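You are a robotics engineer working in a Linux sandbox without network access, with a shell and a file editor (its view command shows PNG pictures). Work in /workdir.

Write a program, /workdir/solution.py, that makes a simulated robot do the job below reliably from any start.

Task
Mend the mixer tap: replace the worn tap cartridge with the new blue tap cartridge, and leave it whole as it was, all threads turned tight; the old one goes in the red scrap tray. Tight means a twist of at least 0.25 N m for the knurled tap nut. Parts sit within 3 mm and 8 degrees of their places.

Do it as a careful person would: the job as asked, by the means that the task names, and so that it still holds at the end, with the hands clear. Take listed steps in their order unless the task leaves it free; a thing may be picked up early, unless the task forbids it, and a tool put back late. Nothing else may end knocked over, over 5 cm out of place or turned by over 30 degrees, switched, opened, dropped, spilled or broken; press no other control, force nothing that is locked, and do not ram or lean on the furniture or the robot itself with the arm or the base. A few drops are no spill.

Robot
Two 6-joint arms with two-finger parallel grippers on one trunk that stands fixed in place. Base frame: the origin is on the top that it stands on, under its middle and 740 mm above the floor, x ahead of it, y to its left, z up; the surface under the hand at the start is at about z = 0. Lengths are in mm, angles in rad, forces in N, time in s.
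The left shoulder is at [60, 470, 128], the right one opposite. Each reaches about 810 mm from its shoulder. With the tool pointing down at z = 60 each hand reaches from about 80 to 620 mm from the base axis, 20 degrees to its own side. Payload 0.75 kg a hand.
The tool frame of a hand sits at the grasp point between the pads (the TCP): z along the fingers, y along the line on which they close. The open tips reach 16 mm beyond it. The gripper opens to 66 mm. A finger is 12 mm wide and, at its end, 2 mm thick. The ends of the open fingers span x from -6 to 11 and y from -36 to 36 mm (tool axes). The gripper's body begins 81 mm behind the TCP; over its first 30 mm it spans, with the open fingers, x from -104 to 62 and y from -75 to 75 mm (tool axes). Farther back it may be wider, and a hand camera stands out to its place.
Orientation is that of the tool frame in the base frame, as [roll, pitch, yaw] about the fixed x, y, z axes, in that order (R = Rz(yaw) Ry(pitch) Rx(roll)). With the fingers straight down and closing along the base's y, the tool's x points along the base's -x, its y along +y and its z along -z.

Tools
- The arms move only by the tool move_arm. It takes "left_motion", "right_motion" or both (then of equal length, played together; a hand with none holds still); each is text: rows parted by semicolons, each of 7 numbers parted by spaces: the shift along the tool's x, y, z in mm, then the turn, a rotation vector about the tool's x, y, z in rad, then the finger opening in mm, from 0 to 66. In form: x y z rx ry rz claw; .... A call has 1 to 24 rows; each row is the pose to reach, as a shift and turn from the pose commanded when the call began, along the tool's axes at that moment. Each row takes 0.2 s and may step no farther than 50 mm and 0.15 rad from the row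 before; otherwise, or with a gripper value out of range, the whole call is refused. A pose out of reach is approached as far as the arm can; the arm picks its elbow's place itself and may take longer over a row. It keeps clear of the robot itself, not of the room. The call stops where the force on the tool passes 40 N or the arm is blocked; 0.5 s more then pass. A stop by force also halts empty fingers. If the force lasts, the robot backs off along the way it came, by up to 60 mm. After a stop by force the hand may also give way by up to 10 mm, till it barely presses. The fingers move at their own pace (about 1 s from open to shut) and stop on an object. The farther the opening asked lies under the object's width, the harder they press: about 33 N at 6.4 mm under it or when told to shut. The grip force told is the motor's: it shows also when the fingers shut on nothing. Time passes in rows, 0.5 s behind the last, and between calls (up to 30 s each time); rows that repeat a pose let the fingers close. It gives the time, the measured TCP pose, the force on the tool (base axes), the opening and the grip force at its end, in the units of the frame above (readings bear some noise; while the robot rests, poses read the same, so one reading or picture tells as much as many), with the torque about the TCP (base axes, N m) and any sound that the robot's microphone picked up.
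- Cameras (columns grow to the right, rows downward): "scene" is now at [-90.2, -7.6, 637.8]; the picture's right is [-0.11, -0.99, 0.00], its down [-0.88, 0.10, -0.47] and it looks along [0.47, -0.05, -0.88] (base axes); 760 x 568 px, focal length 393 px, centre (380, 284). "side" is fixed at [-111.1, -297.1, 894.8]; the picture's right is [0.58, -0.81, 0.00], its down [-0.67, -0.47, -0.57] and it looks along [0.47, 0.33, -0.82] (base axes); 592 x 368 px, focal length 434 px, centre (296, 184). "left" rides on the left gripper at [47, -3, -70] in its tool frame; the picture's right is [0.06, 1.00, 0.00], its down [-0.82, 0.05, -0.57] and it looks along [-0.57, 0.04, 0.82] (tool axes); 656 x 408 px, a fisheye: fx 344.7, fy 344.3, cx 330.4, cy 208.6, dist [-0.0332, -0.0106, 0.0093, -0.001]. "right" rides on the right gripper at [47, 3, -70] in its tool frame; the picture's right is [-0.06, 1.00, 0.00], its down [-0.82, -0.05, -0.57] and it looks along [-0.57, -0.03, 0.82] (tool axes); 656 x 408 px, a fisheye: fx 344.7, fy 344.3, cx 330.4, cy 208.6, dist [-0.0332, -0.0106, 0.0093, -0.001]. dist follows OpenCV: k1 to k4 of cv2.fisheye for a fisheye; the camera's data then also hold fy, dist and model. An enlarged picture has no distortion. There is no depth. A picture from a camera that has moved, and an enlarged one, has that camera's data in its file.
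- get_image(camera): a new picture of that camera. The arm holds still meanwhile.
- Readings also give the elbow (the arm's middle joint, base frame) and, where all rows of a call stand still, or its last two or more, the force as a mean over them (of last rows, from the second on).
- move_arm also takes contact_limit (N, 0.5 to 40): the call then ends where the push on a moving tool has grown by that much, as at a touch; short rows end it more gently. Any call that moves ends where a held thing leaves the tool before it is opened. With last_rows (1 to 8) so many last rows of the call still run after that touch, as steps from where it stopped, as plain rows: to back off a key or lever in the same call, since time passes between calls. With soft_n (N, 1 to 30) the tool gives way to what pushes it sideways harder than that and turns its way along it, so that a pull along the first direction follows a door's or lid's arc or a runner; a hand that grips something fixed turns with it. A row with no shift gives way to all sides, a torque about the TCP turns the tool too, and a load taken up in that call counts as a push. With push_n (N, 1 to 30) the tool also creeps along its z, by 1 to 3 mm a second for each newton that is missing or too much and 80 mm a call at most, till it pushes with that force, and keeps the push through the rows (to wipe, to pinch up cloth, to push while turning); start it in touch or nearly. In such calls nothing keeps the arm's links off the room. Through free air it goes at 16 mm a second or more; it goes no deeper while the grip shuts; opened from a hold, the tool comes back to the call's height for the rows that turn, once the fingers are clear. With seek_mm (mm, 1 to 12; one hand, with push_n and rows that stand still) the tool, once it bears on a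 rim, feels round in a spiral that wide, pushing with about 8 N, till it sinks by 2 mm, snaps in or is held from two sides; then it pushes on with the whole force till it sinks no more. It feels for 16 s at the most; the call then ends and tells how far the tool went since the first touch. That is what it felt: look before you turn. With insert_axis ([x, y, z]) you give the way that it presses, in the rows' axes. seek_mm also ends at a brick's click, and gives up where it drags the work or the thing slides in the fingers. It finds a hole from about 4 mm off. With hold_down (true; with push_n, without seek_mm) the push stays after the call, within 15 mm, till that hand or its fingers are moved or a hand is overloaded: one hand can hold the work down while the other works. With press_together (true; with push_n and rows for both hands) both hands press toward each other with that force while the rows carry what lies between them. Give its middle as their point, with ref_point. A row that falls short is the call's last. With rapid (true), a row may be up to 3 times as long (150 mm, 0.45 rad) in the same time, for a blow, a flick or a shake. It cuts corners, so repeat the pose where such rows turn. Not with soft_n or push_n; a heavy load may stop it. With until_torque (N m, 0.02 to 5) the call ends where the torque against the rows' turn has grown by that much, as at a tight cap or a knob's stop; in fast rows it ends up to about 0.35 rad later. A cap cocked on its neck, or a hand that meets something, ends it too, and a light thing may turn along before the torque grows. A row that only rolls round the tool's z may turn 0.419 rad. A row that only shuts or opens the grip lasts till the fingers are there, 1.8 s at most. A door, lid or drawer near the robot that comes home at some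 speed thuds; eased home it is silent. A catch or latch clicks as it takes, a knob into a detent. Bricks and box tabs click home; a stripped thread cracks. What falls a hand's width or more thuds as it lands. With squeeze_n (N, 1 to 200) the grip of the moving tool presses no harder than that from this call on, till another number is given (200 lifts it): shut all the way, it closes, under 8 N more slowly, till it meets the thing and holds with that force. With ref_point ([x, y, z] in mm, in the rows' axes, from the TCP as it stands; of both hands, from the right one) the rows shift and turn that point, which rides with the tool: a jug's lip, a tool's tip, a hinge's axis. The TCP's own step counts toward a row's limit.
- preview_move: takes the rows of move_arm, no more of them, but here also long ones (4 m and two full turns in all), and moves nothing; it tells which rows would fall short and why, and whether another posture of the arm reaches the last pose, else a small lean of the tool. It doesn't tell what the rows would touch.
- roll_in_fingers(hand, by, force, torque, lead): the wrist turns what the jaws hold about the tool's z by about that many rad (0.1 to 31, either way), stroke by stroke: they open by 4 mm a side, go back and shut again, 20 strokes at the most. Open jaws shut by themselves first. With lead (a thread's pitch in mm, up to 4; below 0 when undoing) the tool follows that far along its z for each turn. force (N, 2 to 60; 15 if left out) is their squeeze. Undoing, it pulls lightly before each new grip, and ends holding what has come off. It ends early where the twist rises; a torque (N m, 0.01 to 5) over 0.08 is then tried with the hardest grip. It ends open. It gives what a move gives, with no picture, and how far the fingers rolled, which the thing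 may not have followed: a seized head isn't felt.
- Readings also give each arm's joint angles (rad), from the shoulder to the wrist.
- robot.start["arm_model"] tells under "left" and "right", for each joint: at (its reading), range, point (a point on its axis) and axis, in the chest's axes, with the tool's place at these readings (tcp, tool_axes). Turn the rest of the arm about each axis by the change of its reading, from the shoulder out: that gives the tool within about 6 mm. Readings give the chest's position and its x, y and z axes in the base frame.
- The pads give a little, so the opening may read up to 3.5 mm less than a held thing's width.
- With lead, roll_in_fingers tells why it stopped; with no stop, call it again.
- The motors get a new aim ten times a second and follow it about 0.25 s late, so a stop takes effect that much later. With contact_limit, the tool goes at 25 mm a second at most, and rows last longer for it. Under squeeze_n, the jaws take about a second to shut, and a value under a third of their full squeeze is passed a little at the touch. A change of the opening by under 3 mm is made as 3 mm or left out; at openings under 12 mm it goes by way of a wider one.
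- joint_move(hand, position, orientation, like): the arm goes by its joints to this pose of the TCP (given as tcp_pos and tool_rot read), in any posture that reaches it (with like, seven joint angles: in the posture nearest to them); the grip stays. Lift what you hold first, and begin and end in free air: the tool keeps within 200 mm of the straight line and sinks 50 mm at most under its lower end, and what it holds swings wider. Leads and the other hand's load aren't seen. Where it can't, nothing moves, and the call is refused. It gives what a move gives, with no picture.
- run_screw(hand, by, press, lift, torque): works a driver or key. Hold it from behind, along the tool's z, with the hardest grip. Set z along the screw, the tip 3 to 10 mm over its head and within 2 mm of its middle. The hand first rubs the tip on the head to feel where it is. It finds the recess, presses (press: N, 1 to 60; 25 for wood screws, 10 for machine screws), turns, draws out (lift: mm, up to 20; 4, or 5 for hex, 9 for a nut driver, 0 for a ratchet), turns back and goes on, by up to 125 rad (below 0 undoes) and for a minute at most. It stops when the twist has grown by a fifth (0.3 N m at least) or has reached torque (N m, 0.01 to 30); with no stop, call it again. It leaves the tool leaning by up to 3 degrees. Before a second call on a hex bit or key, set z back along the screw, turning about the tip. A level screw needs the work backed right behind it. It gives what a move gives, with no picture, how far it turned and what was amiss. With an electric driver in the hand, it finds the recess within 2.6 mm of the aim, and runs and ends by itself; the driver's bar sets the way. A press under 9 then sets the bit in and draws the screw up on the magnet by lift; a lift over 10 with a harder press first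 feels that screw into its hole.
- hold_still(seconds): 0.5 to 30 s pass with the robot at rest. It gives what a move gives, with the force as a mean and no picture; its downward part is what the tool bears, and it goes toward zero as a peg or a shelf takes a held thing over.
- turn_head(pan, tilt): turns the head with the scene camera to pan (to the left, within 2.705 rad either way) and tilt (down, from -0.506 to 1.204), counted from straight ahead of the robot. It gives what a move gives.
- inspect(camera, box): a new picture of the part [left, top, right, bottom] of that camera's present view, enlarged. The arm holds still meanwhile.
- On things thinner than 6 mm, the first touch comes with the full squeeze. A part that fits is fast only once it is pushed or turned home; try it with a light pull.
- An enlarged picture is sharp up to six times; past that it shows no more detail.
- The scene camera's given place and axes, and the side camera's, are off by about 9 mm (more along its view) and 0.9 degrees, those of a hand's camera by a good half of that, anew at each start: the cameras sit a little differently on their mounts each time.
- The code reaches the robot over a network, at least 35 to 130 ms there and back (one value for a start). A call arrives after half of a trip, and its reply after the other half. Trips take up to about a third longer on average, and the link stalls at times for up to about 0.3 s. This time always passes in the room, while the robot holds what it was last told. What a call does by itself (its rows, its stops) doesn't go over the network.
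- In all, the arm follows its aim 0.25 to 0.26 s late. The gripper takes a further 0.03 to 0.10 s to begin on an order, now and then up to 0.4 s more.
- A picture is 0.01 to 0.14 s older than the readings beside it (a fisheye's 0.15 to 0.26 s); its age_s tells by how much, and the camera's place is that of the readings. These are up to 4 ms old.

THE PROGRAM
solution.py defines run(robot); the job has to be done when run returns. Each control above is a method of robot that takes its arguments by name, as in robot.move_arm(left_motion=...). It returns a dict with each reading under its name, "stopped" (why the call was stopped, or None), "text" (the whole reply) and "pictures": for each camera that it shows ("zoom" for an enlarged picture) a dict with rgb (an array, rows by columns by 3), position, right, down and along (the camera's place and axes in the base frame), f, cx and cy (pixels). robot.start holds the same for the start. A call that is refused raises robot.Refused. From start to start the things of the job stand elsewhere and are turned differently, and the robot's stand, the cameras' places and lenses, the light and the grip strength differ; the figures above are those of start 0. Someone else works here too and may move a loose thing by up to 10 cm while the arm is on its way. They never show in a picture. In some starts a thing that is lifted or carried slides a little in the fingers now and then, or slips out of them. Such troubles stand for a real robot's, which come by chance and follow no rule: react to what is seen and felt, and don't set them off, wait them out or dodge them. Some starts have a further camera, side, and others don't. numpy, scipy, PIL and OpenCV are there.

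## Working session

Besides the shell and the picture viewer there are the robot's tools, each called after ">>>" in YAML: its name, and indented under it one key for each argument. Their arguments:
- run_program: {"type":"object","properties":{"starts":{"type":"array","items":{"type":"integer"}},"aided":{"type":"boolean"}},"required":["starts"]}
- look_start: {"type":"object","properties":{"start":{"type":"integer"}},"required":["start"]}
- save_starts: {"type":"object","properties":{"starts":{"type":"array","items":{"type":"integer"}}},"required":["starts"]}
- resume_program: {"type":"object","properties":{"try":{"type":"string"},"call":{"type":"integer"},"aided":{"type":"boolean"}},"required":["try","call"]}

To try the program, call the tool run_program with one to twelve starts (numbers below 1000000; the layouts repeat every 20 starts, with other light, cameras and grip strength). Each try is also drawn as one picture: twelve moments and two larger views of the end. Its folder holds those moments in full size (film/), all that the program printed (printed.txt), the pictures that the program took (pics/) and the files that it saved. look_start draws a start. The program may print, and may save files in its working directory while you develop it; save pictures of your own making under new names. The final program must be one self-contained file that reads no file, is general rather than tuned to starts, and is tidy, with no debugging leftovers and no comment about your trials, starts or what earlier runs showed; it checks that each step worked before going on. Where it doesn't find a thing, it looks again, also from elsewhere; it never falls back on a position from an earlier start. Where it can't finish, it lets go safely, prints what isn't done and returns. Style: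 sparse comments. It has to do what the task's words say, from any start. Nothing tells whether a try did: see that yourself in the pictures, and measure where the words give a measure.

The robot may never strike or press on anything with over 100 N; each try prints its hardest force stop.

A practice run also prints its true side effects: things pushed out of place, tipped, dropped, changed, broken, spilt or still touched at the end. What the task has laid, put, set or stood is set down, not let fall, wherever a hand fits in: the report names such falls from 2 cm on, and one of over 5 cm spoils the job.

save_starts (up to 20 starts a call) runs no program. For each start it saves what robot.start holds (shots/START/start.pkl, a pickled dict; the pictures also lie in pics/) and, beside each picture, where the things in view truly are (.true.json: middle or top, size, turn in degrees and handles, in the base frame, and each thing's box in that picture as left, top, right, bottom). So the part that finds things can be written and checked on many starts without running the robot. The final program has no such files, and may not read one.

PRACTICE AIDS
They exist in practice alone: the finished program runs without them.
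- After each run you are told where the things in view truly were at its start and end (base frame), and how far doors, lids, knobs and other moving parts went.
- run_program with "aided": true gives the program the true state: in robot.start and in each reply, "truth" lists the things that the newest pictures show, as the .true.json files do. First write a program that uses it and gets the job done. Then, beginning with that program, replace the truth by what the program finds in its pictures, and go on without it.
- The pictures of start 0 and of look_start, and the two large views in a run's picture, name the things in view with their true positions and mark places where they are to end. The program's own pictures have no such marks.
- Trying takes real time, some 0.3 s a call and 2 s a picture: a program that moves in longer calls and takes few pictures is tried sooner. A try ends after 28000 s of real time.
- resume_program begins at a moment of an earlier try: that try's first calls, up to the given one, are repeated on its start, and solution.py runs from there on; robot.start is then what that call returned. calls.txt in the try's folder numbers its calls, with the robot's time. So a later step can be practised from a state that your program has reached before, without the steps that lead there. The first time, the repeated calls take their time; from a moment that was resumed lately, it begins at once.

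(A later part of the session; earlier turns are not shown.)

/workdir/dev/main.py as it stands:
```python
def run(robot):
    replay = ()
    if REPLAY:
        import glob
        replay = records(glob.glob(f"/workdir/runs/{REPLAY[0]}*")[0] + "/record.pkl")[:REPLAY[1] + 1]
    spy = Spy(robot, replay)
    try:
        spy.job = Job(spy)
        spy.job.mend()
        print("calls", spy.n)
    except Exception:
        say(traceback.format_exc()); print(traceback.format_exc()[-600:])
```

>>> run_program:
  starts: [31,32,33,34,35,36,37,38,39,40]
  aided: true

```text
start 31: the program ran to its end; ended at 734 s after 575 calls; force stops 0; side effects: none; picture: runs/021_start31/film.png
truly, at the start (base frame, mm): blue tap cartridge middle [324.0, -282.0, 40.0], turned 14.0 degrees; chrome dome middle [250.0, -50.0, 131.0], turned -90.0 degrees; mixer lever middle [215.0, -50.0, 178.0], turned -90.0 degrees; red scrap tray top [220.0, 280.0, 4.0], turned -90.0 degrees; mixer tap leaflet middle [529.0, 25.0, 133.0], turned -83.0 degrees; red scrap tray middle [220.0, 280.0, 13.0], turned -90.0 degrees
truly, at the end (base frame, mm): blue tap cartridge middle [248.0, -50.0, 140.0], turned -91.0 degrees; hot limit ring middle [250.0, -49.0, 148.0], turned -90.0 degrees; chrome dome middle [251.0, -50.0, 131.0], turned -60.0 degrees; mixer lever middle [215.0, -50.0, 177.0], turned -91.0 degrees; worn tap cartridge middle [205.0, 291.0, 44.0], turned -92.0 degrees; red scrap tray top [220.0, 280.0, 4.0], turned -90.0 degrees; red scrap tray middle [220.0, 280.0, 13.0], turned -90.0 degrees
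The tap is mended and the worn cartridge is in the tray.
calls 575

start 32: the program ran to its end; ended at 645 s after 143 calls; force stops 0; side effects: none; picture: runs/021_start32/film.png
truly, at the start (base frame, mm): blue tap cartridge middle [252.0, -271.0, 40.0], turned 23.0 degrees; chrome dome middle [250.0, -50.0, 131.0], turned -90.0 degrees; mixer lever middle [216.0, -50.0, 178.0], turned -90.0 degrees; red scrap tray top [220.0, 280.0, 4.0], turned -90.0 degrees; mixer tap leaflet middle [521.0, 1.0, 133.0], turned -101.0 degrees; red scrap tray middle [220.0, 280.0, 13.0], turned -90.0 degrees
truly, at the end (base frame, mm): blue tap cartridge middle [264.0, -292.0, 40.0], turned 29.0 degrees; hot limit ring middle [250.0, -50.0, 148.0], turned -90.0 degrees; chrome dome middle [251.0, -50.0, 131.0], turned -90.0 degrees; mixer lever middle [215.0, -281.0, 7.0], turned -42.0 degrees; worn tap cartridge middle [248.0, -50.0, 140.0], turned -90.0 degrees; red scrap tray top [220.0, 280.0, 4.0], turned -90.0 degrees; red scrap tray middle [220.0, 280.0, 13.0], turned -90.0 degrees
Stopped: the lever is out of reach. Not done: take off the lever; take off the dome; take off the ring; take off the nut; put the worn cartridge in the tray; fit the blue cartridge; fit the nut; fit the ring; fit the dome; fit the lever
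calls 143

start 33: the program ran to its end; ended at 721 s after 565 calls; force stops 0; side effects: none; picture: runs/021_start33/film.png
truly, at the start (base frame, mm): blue tap cartridge middle [237.0, -238.0, 40.0], turned 34.0 degrees; chrome dome middle [200.0, -100.0, 131.0], turned -90.0 degrees; mixer lever middle [166.0, -100.0, 178.0], turned -90.0 degrees; red scrap tray top [170.0, 230.0, 4.0], turned -90.0 degrees; red scrap tray middle [170.0, 230.0, 13.0], turned -90.0 degrees; mixer tap leaflet middle [440.0, 20.0, 133.0], turned -96.0 degrees
truly, at the end (base frame, mm): blue tap cartridge middle [198.0, -100.0, 140.0], turned -88.0 degrees; chrome dome middle [200.0, -100.0, 131.0], turned -93.0 degrees; mixer lever middle [166.0, -100.0, 178.0], turned -90.0 degrees; worn tap cartridge middle [155.0, 239.0, 44.0], turned -89.0 degrees; red scrap tray top [170.0, 230.0, 4.0], turned -90.0 degrees; red scrap tray middle [170.0, 230.0, 13.0], turned -90.0 degrees
The tap is mended and the worn cartridge is in the tray.
calls 565

start 34: the program ran to its end; ended at 1049 s after 717 calls; force stops 2, the hardest at 48 N; side effects: none; picture: runs/021_start34/film.png
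truly, at the start (base frame, mm): blue tap cartridge middle [196.0, -172.0, 40.0], turned 154.0 degrees; chrome dome middle [350.0, -150.0, 131.0], turned -90.0 degrees; mixer lever middle [315.0, -150.0, 178.0], turned -90.0 degrees; red scrap tray top [320.0, 180.0, 4.0], turned -90.0 degrees; mixer tap leaflet middle [571.0, -246.0, 133.0], turned -88.0 degrees; red scrap tray middle [320.0, 180.0, 13.0], turned -90.0 degrees
truly, at the end (base frame, mm): blue tap cartridge middle [348.0, -150.0, 140.0], turned -90.0 degrees; chrome dome middle [351.0, -150.0, 131.0], turned -90.0 degrees; mixer lever middle [315.0, -150.0, 175.0], turned -90.0 degrees; worn tap cartridge middle [315.0, 179.0, 44.0], turned 87.0 degrees; red scrap tray top [320.0, 180.0, 4.0], turned -90.0 degrees; red scrap tray middle [320.0, 180.0, 13.0], turned -90.0 degrees; mixer tap leaflet middle [571.0, -246.0, 133.0], turned -88.0 degrees
The tap is mended and the worn cartridge is in the tray.
calls 717

start 35: the program ran to its end; ended at 830 s after 639 calls; force stops 0; side effects: none; picture: runs/021_start35/film.png
truly, at the start (base frame, mm): blue tap cartridge middle [188.0, -230.0, 40.0], turned 60.0 degrees; chrome dome middle [200.0, -100.0, 131.0], turned -90.0 degrees; mixer lever middle [165.0, -100.0, 178.0], turned -90.0 degrees; red scrap tray top [170.0, 230.0, 4.0], turned -90.0 degrees; mixer tap leaflet middle [465.0, -139.0, 133.0], turned -98.0 degrees; red scrap tray middle [170.0, 230.0, 13.0], turned -90.0 degrees
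truly, at the end (base frame, mm): blue tap cartridge middle [198.0, -100.0, 140.0], turned -89.0 degrees; chrome dome middle [199.0, -100.0, 131.0], turned -90.0 degrees; mixer lever middle [166.0, -100.0, 178.0], turned -90.0 degrees; worn tap cartridge middle [162.0, 233.0, 44.0], turned 89.0 degrees; red scrap tray top [170.0, 230.0, 4.0], turned -90.0 degrees; red scrap tray middle [170.0, 230.0, 13.0], turned -90.0 degrees; mixer tap leaflet middle [465.0, -139.0, 133.0], turned -98.0 degrees
The tap is mended and the worn cartridge is in the tray.
calls 639

start 36: the program ran to its end; ended at 666 s after 531 calls; force stops 0; side effects: none; picture: runs/021_start36/film.png
truly, at the start (base frame, mm): blue tap cartridge middle [110.0, -289.0, 40.0], turned -81.0 degrees; chrome dome middle [250.0, -50.0, 131.0], turned -90.0 degrees; mixer lever middle [216.0, -50.0, 178.0], turned -90.0 degrees; red scrap tray top [220.0, 280.0, 4.0], turned -90.0 degrees; mixer tap leaflet middle [470.0, -55.0, 133.0], turned -108.0 degrees; red scrap tray middle [220.0, 280.0, 13.0], turned -90.0 degrees
truly, at the end (base frame, mm): blue tap cartridge middle [248.0, -49.0, 140.0], turned -91.0 degrees; chrome dome middle [249.0, -51.0, 131.0], turned 118.0 degrees; mixer lever middle [216.0, -50.0, 178.0], turned -90.0 degrees; worn tap cartridge middle [210.0, 290.0, 44.0], turned -89.0 degrees; red scrap tray top [220.0, 280.0, 4.0], turned -90.0 degrees; red scrap tray middle [220.0, 280.0, 13.0], turned -90.0 degrees
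The tap is mended and the worn cartridge is in the tray.
calls 531

start 37: the program ran to its end; ended at 580 s after 460 calls; force stops 0; side effects: none; picture: runs/021_start37/film.png
truly, at the start (base frame, mm): blue tap cartridge middle [221.0, -261.0, 40.0], turned -63.0 degrees; chrome dome middle [250.0, -50.0, 131.0], turned -90.0 degrees; mixer lever middle [216.0, -50.0, 178.0], turned -90.0 degrees; red scrap tray top [220.0, 280.0, 4.0], turned -90.0 degrees; mixer tap leaflet middle [483.0, -84.0, 133.0], turned -70.0 degrees; red scrap tray middle [220.0, 280.0, 13.0], turned -90.0 degrees
truly, at the end (base frame, mm): blue tap cartridge middle [248.0, -50.0, 140.0], turned -90.0 degrees; chrome dome middle [250.0, -50.0, 131.0], turned -90.0 degrees; mixer lever middle [216.0, -50.0, 178.0], turned -90.0 degrees; worn tap cartridge middle [210.0, 300.0, 44.0], turned -80.0 degrees; red scrap tray top [220.0, 280.0, 4.0], turned -90.0 degrees; red scrap tray middle [220.0, 280.0, 13.0], turned -90.0 degrees; mixer tap leaflet middle [483.0, -84.0, 133.0], turned -70.0 degrees
The tap is mended and the worn cartridge is in the tray.
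calls 460

start 38: the program ran to its end; ended at 638 s after 518 calls; force stops 0; side effects: none; picture: runs/021_start38/film.png
truly, at the start (base frame, mm): blue tap cartridge middle [243.0, -249.0, 40.0], turned 22.0 degrees; chrome dome middle [250.0, -50.0, 131.0], turned -90.0 degrees; mixer lever middle [216.0, -50.0, 178.0], turned -90.0 degrees; red scrap tray top [220.0, 280.0, 4.0], turned -90.0 degrees; mixer tap leaflet middle [548.0, -74.0, 133.0], turned -87.0 degrees; red scrap tray middle [220.0, 280.0, 13.0], turned -90.0 degrees
truly, at the end (base frame, mm): blue tap cartridge middle [248.0, -50.0, 140.0], turned -90.0 degrees; chrome dome middle [250.0, -50.0, 131.0], turned -86.0 degrees; mixer lever middle [216.0, -50.0, 178.0], turned -90.0 degrees; worn tap cartridge middle [208.0, 297.0, 44.0], turned -89.0 degrees; red scrap tray top [220.0, 280.0, 4.0], turned -90.0 degrees; red scrap tray middle [220.0, 280.0, 13.0], turned -90.0 degrees
The tap is mended and the worn cartridge is in the tray.
calls 518

start 39: the program ran to its end; ended at 596 s after 492 calls; force stops 0; side effects: none; picture: runs/021_start39/film.png
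truly, at the start (base frame, mm): blue tap cartridge middle [186.0, -234.0, 40.0], turned 33.0 degrees; chrome dome middle [250.0, -50.0, 131.0], turned -90.0 degrees; mixer lever middle [215.0, -50.0, 178.0], turned -90.0 degrees; red scrap tray top [220.0, 280.0, 4.0], turned -90.0 degrees; mixer tap leaflet middle [503.0, -92.0, 133.0], turned -84.0 degrees; red scrap tray middle [220.0, 280.0, 13.0], turned -90.0 degrees
truly, at the end (base frame, mm): blue tap cartridge middle [248.0, -50.0, 140.0], turned -91.0 degrees; chrome dome middle [250.0, -49.0, 131.0], turned -89.0 degrees; mixer lever middle [215.0, -50.0, 178.0], turned -90.0 degrees; worn tap cartridge middle [213.0, 295.0, 44.0], turned -93.0 degrees; red scrap tray top [220.0, 280.0, 4.0], turned -90.0 degrees; red scrap tray middle [220.0, 280.0, 13.0], turned -90.0 degrees; mixer tap leaflet middle [503.0, -92.0, 133.0], turned -84.0 degrees
The tap is mended and the worn cartridge is in the tray.
calls 492

start 40: the program ran to its end; ended at 947 s after 645 calls; force stops 1, the hardest at 40 N; side effects: none; picture: runs/021_start40/film.png
truly, at the start (base frame, mm): blue tap cartridge middle [213.0, -172.0, 40.0], turned -172.0 degrees; chrome dome middle [350.0, -150.0, 131.0], turned -90.0 degrees; mixer lever middle [316.0, -150.0, 178.0], turned -90.0 degrees; red scrap tray top [320.0, 180.0, 4.0], turned -90.0 degrees; red scrap tray middle [320.0, 180.0, 13.0], turned -90.0 degrees; mixer tap leaflet middle [592.0, -28.0, 133.0], turned -107.0 degrees
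truly, at the end (base frame, mm): blue tap cartridge middle [348.0, -150.0, 140.0], turned -89.0 degrees; chrome dome middle [350.0, -151.0, 131.0], turned -89.0 degrees; mixer lever middle [316.0, -150.0, 178.0], turned -90.0 degrees; worn tap cartridge middle [309.0, 196.0, 44.0], turned -90.0 degrees; red scrap tray top [320.0, 180.0, 4.0], turned -90.0 degrees; red scrap tray middle [320.0, 180.0, 13.0], turned -90.0 degrees
The tap is mended and the worn cartridge is in the tray.
calls 645
```

```bash
cd /workdir; cat > dev/ev.sh <<'P'
#!/bin/bash
# only the troubles of a run
W=${W:-165} /workdir/dev/odd.sh $1 | sed 's/  > \(TAK\|PUT\|SCR\) [a-z]*\( cartridge\)\?//g' | grep -v '^$' | grep -v "^ twists\|^ grasp\|stuck" | head -${N:-30}
P
chmod +x dev/ev.sh; for s in 31 33 35 36 37 38 39; do echo "== $s"; W=130 dev/ev.sh 021_start$s | grep "DROP\|RECOV\|SEATED"; done; for s in 32 34; do echo "== $s"; N=26 dev/ev.sh 021_start$s; done
```

```text
== 31
 ! DROP ring [2.0 0.8 188.6 | 0.0 0.0 180.0] 0.0
 ! RECOVER ring the ring slipped out of the fingers [1.7 -2.1 183.7 | -0.2 -0.5 179.9]
 ! DROP nut [0.4 0.2 191.8 | -0.3 -0.3 179.9] -0.0
 ! RECOVER nut the nut slipped out of the fingers [0.1 0.6 187.6 | -0.3 -0.4 179.9]
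 SEATED nut [-0.0 0.2 4.5 | 0.3 0.1 -0.0] 0.78 TRUE c=0 0 135 foot=121 yaw=-60 tilt=0
 ! DROP dome [-136.7 -71.3 151.9 | -0.3 -1.4 -179.5] 0.0
 ! RECOVER dome the dome slipped out of the fingers [-134.7 -74.3 154.7 | -0.1 -1.2 -179.7]
== 33
 ! DROP dome [-4.5 1.8 241.9 | -0.0 -0.1 -178.8] 0.0
 ! RECOVER dome the dome slipped out of the fingers [0.8 0.1 243.5 | -0.4 0.1 -179.8]
 ! DROP ring [1.3 -0.4 188.1 | -0.4 -0.9 179.9] 0.0
 ! RECOVER ring the ring slipped out of the fingers [0.7 -0.0 187.7 | -0.7 -1.1 -180.0]
 ! DROP nut [0.3 -1.5 177.5 | -0.8 -1.4 -179.5] -0.0
 ! RECOVER nut the nut slipped out of the fingers [2.4 -1.0 177.1 | -0.6 -1.5 179.8]
 SEATED nut [0.1 -0.3 4.1 | 0.6 0.1 -0.0] 0.75 TRUE c=0 0 135 foot=121 yaw=-60 tilt=0
== 35
 ! DROP worn cartridge [-29.5 87.3 197.1 | -0.2 -0.1 -179.6] 0.02
 ! RECOVER worn cartridge the worn cartridge slipped out of the fingers [-31.3 86.2 207.4 | -0.6 0.6 -179.4]
 ! DROP nut [143.0 -388.8 48.3 | 0.5 0.9 179.3] 0.0
== 36
 ! DROP worn cartridge [1.9 -0.7 197.5 | 0.1 0.4 179.9] 0.0
 ! RECOVER worn cartridge the worn cartridge slipped out of the fingers [1.5 -2.2 198.6 | 0.1 0.6 179.9]
== 37
== 38
 ! DROP lever [1.3 -1.1 188.3 | -0.2 -0.5 -179.9] 0.0
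 ! DROP dome [86.5 -165.4 83.3 | 1.0 -0.2 179.3] -0.0
 ! RECOVER dome the dome slipped out of the fingers [77.6 -161.3 81.4 | 0.4 0.4 179.9]
== 39
 ! DROP ring [-147.5 -169.0 47.7 | 0.2 -0.2 179.7] -0.0
 ! RECOVER ring the ring slipped out of the fingers [-148.8 -174.4 42.2 | 0.1 -1.6 179.5]
 ! DROP lever [-141.4 -94.2 43.9 | 12.2 -0.5 179.8] 0.0
== 32
 ! DROP lever [-57.2 -43.0 223.1 | 5.5 -1.3 177.9] -0.0
 ! RECOVER lever the lever slipped out of the fingers [-54.6 -38.7 220.8 | 5.7 -1.6 177.4]
 SEATED lever [-4.9 6.1 -9.1 | -0.1 0.0 3.3] 0.38 TRUE c=-35 -231 7 foot=-13 yaw=48 tilt=11
 search lever [215.44 -296.47 20. ] 0.02 0.55 0.13 0.35 0.22 0.28 [253.3 -262.6 0.0 | 0.0 0.0 46.8] TRUE c=233 -290 7 foot=-13 yaw=48 tilt=11
 search lever [106.25 -573.77 20. ] 0.02 0.12 0.12 0.14 0.11 0.09 [116.7 -545.5 0.0 | 0.0 0.0 -84.8] TRUE c=233 -290 7 foot=-13 yaw=48 tilt=11
 search lever [142.7 -619.6 20. ] 0.02 0.07 0.14 0.13 0.16 0.14 [122.0 -645.4 0.0 | 0.0 0.0 -69.4] TRUE c=233 -290 7 foot=-13 yaw=48 tilt=11
 search lever [219.17 -275.62 20. ] 0.02 0.59 0.10 0.31 0.24 0.38 [252.9 -247.7 0.0 | 0.0 0.0 47.8] TRUE c=233 -290 7 foot=-13 yaw=48 tilt=11
 ! RECOVER lever the lever is out of reach [18.3 -350.3 296.5 | -0.6 0.8 -179.5]
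 SEATED lever [0.3 -6.7 -3.4 | -0.0 0.0 -3.8] 0.41 TRUE c=-35 -231 7 foot=-13 yaw=48 tilt=11
 search lever [247.5 -248.82 20. ] 0.02 0.28 0.12 0.34 0.12 0.17 [281.0 -256.5 0.0 | 0.0 0.0 -139.7] TRUE c=233 -290 7 foot=-13 yaw=48 tilt=11
 search lever [215.23 -296.44 20. ] 0.02 0.53 0.09 0.35 0.28 0.27 [253.4 -262.6 0.0 | 0.0 0.0 46.8] TRUE c=233 -290 7 foot=-13 yaw=48 tilt=11
 search lever [105.27 -573.8 20. ] 0.02 0.11 0.11 0.15 0.15 0.15 [148.7 -623.0 0.0 | 0.0 0.0 -69.4] TRUE c=233 -290 7 foot=-13 yaw=48 tilt=11
 search lever [68.81 -566.45 20. ] 0.02 0.13 0.15 0.15 0.10 0.13 [79.2 -553.6 0.0 | 0.0 0.0 15.1] TRUE c=233 -290 7 foot=-13 yaw=48 tilt=11
 search lever [141.83 -614.3 20. ] 0.02 0.12 0.14 0.14 0.18 0.14 [128.4 -569.7 0.0 | 0.0 0.0 110.7] TRUE c=233 -290 7 foot=-13 yaw=48 tilt=11
 ! RECOVER lever the lever is out of reach [15.3 -348.5 298.1 | 0.2 0.5 -179.8]
 SEATED lever [0.2 -6.5 -1.9 | -0.2 -0.0 -3.5] 0.39 TRUE c=-35 -231 7 foot=-13 yaw=48 tilt=11
 search lever [247.5 -248.82 20. ] 0.02 0.19 0.12 0.25 0.10 0.18 [281.1 -256.5 0.0 | 0.0 0.0 -139.8] TRUE c=233 -290 7 foot=-13 yaw=48 tilt=11
 search lever [215.27 -296.56 20. ] 0.02 0.52 0.09 0.36 0.29 0.26 [253.4 -262.6 0.0 | 0.0 0.0 46.9] TRUE c=233 -290 7 foot=-13 yaw=48 tilt=11
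 search lever [105.04 -573.4 20. ] 0.02 0.10 0.15 0.15 0.15 0.14 [124.0 -556.9 0.0 | 0.0 0.0 111.0] TRUE c=233 -290 7 foot=-13 yaw=48 tilt=11
 search lever [68.65 -566.56 20. ] 0.02 0.11 0.12 0.15 0.10 0.13 [85.6 -561.9 0.0 | 0.0 0.0 -93.3] TRUE c=233 -290 7 foot=-13 yaw=48 tilt=11
 search lever [141.83 -614.3 20. ] 0.02 0.13 0.13 0.15 0.19 0.14 [134.6 -588.0 0.0 | 0.0 0.0 108.7] TRUE c=233 -290 7 foot=-13 yaw=48 tilt=11
 ! RECOVER lever the lever is out of reach [12.8 -349.6 303.0 | 0.2 0.4 -179.7]
 SEATED lever [0.4 -3.2 -5.1 | -0.0 -0.0 -1.3] 0.4 TRUE c=-35 -231 7 foot=-13 yaw=48 tilt=11
 search lever [247.5 -248.82 20. ] 0.02 0.07 0.13 0.14 0.10 0.19 [209.3 -298.1 0.0 | 0.0 0.0 -140.1] TRUE c=233 -290 7 foot=-13 yaw=48 tilt=11
 search lever [215.27 -296.56 20. ] 0.02 0.52 0.09 0.35 0.28 0.26 [253.4 -262.6 0.0 | 0.0 0.0 46.9] TRUE c=233 -290 7 foot=-13 yaw=48 tilt=11
 search lever [106.21 -575.71 20. ] 0.02 0.11 0.12 0.15 0.13 0.12 [96.6 -580.9 0.0 | 0.0 0.0 -69.7] TRUE c=233 -290 7 foot=-13 yaw=48 tilt=11
== 34
 ! DROP ring [0.8 1.3 188.1 | 0.2 0.0 -179.6] -0.0
 ! RECOVER ring the ring slipped out of the fingers [0.4 -0.6 179.9 | -0.5 -0.6 -179.8]
 ! DROP nut [-1.6 -1.7 170.6 | -1.2 -1.0 -179.9] -0.0
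 ! RECOVER nut the nut slipped out of the fingers [-1.9 -1.8 171.4 | -1.2 -0.9 179.9]
 SEATED nut [0.3 0.0 3.4 | 0.6 0.0 -0.0] 0.72 TRUE c=0 0 135 foot=121 yaw=-47 tilt=0
 #181 t=219.7 r 14 [0. 0. 0. 0. 0. -5.4 39. ] p=[335.2, -156.6, 138.6] w=43.2 stopped in row 9 (right hand): the force on the tool passed its limit at 40 N (the readi
 #186 t=226.9 r 6 [0. 0. 0. 0. 0. 2.36 65. ] p=[336.8, -138.9, 135.3] w=65.0 stopped in row 6 (right hand): the force on the tool passed its limit at 48 N (the readin
 in hand nut [12.5 -0.0 7.1 | -2.1 -0.5 0.0] 0.7 at [11.9 1.5 199.9 | -1.6 -1.0 0.2] TRUE c=11 1 215 foot=200 yaw=-44 tilt=2 [0.12, 0.7]
 ! DROP worn cartridge [-211.0 152.6 96.2 | -0.9 -1.4 179.6] 0.0
 ! RECOVER worn cartridge the worn cartridge slipped out of the fingers [-212.3 158.4 112.3 | 0.8 0.5 -179.4]
 search worn cartridge [155.08 19.81 20. ] 0.02 0.81 0.21 [145.1 19.2 0.0 | 0.0 0.0 179.4] TRUE c=141 16 40 foot=0 yaw=1 tilt=0
 search worn cartridge [153.95 21.32 20. ] 0.02 0.80 0.25 [144.4 20.6 0.0 | 0.0 0.0 -175.7] TRUE c=140 17 40 foot=0 yaw=8 tilt=0
 ! DROP blue cartridge [-103.3 -61.4 172.7 | -0.7 -0.8 -179.3] 0.0
 ! RECOVER blue cartridge the blue cartridge slipped out of the fingers [-103.2 -63.6 178.1 | -0.2 -0.5 -179.8]
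 search blue cartridge [215.45 -247.09 20. ] 0.02 0.12 0.44 [225.6 -229.3 0.0 | 0.0 0.0 -103.1] TRUE c=215 -269 14 foot=-9 yaw=76 tilt=90
 search blue cartridge [185.77 -184.64 20. ] 0.02 0.00 0.00 [192.8 -200.4 0.0 | 0.0 0.0 -18.6] TRUE c=215 -269 14 foot=-9 yaw=76 tilt=90
 search blue cartridge [191.34 -116.88 20. ] 0.02 0.00 0.00 [192.1 -94.1 0.0 | 0.0 0.0 -94.9] TRUE c=215 -269 14 foot=-9 yaw=76 tilt=90
 search blue cartridge [111.53 -181.99 20. ] 0.02 0.00 0.00 [109.5 -152.3 0.0 | 0.0 0.0 115.1] TRUE c=215 -269 14 foot=-9 yaw=76 tilt=90
 search blue cartridge [150.97 -77.65 20. ] 0.02 0.00 0.00 [135.4 -110.5 0.0 | 0.0 0.0 -57.7] TRUE c=215 -269 14 foot=-9 yaw=76 tilt=90
 search blue cartridge [215.45 -247.09 20. ] 0.02 0.11 0.43 [224.9 -229.1 0.0 | 0.0 0.0 -103.4] TRUE c=215 -269 14 foot=-9 yaw=76 tilt=90
 search blue cartridge [300.07 105.83 20. ] 0.02 0.00 0.00 [256.0 116.2 0.0 | 0.0 0.0 -157.8] TRUE c=215 -269 14 foot=-9 yaw=76 tilt=90
 search blue cartridge [399.37 130.12 20. ] 0.02 0.00 0.00 [364.3 119.7 4.0 | 0.0 0.0 -145.6] TRUE c=215 -269 14 foot=-9 yaw=76 tilt=90
 search blue cartridge [256.04 192.23 20. ] 0.02 0.00 0.00 [258.1 181.5 0.0 | 0.0 0.0 -171.7] TRUE c=215 -269 14 foot=-9 yaw=76 tilt=90
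 search blue cartridge [400.52 201.63 20. ] 0.02 0.00 0.00 [393.7 218.8 4.0 | 0.0 0.0 110.8] TRUE c=215 -269 14 foot=-9 yaw=76 tilt=90
 search blue cartridge [207.58 -244.81 20. ] 0.02 0.12 0.43 [216.1 -226.7 0.0 | 0.0 0.0 -104.5] TRUE c=215 -269 14 foot=-9 yaw=76 tilt=90
 search blue cartridge [176.41 -179.95 20. ] 0.02 0.00 0.00 [188.0 -194.5 0.0 | 0.0 0.0 -92.9] TRUE c=215 -269 14 foot=-9 yaw=76 tilt=90
```

```bash
cd /workdir && ls && ls dev src && wc -l src/*.py && cat dev/build.sh dev/final.py dev/ev.sh dev/lg.sh
```

```text
__pycache__
dev
pics
runs
shots
solution.py
src
start0
dev:
XX.pkl
base0.py
build.sh
e1.py
e2.py
e3.py
e4.py
e5.py
e6.py
e7.py
ev.sh
exp.py
final.py
fitboard0.py
lg.sh
lib.py
lib0.py
main.py
mont.py
mv.py
obs1.pkl
obs2.pkl
odd.sh
off.py
spy.py
src_v1
src_v2
src_v3
src_v4
src_v5
src_v6
t1.py
t10.py
t11.py
t12.py
t13.py
t14.py
t15.py
t16.py
t17.py
t18.py
t19.py
t2.py
t3.py
t4.py
t5.py
t6.py
t7.py
t8.py
t9.py
u1.py
u2.py
u3.py
u4.py
u5.py
u6.py
u7.py
u8.py
u9.py
v1.py
v2.py
views.pkl
vis0.py
w1.py
w2.py
w3.py
w4.py
w5.py
w6.py
w7.py
w8.py

src:
a_geom.py
b_view.py
c_arm.py
d_shape.py
e_parts.py
f_scene.py
g_job.py
  100 src/a_geom.py
  236 src/b_view.py
  197 src/c_arm.py
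  154 src/d_shape.py
   90 src/e_parts.py
   76 src/f_scene.py
  670 src/g_job.py
 1523 total
#!/bin/bash
# dev/build.sh [RUN CALL]
cd /workdir
( cat src/[a-y]_*.py dev/spy.py; if [ -n "$1" ]; then echo "REPLAY = ('$1', $2)"; else echo "REPLAY = None"; fi; echo "DROPS = ${DROPS:-None}"; cat dev/main.py ) > solution.py
python -m py_compile solution.py
# builds the final solution.py: the sources without the development lines
import glob,re
out=[]
for f in sorted(glob.glob('/workdir/src/[a-y]_*.py')):
    out+=[l for l in open(f) if not re.match(r'\s*say\(',l)]
s=''.join(out).rstrip('\n')+'\n'
assert not re.search(r'\b(say|show|traceback)\(|\.true\(p',s)
open('/workdir/solution.py','w').write(s); compile(s,'s','exec'); print(len(out),'lines')
#!/bin/bash
# only the troubles of a run
W=${W:-165} /workdir/dev/odd.sh $1 | sed 's/  > \(TAK\|PUT\|SCR\) [a-z]*\( cartridge\)\?//g' | grep -v '^$' | grep -v "^ twists\|^ grasp\|stuck" | head -${N:-30}
#!/bin/bash
# compact log: dev/lg.sh RUN [from] [to] ; ALL=1 shows every call
f=$(ls -d /workdir/runs/$1* | head -1)/log.txt
sed -n "/${2:-.}/,/${3:-ZZZZ}/p" $f | sed 's/  */ /g; s/np.float64//g; s/array//g; s/\[ /[/g; s/the commanded pose is now the measured one//; s/(right hand)//' | if [ -n "$ALL" ]; then cat; else grep -v "^ #[0-9]* pic" | grep -v "^ #.* T=\[[^a-zA-Z]*$"; fi | cut -c1-${W:-300}
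```

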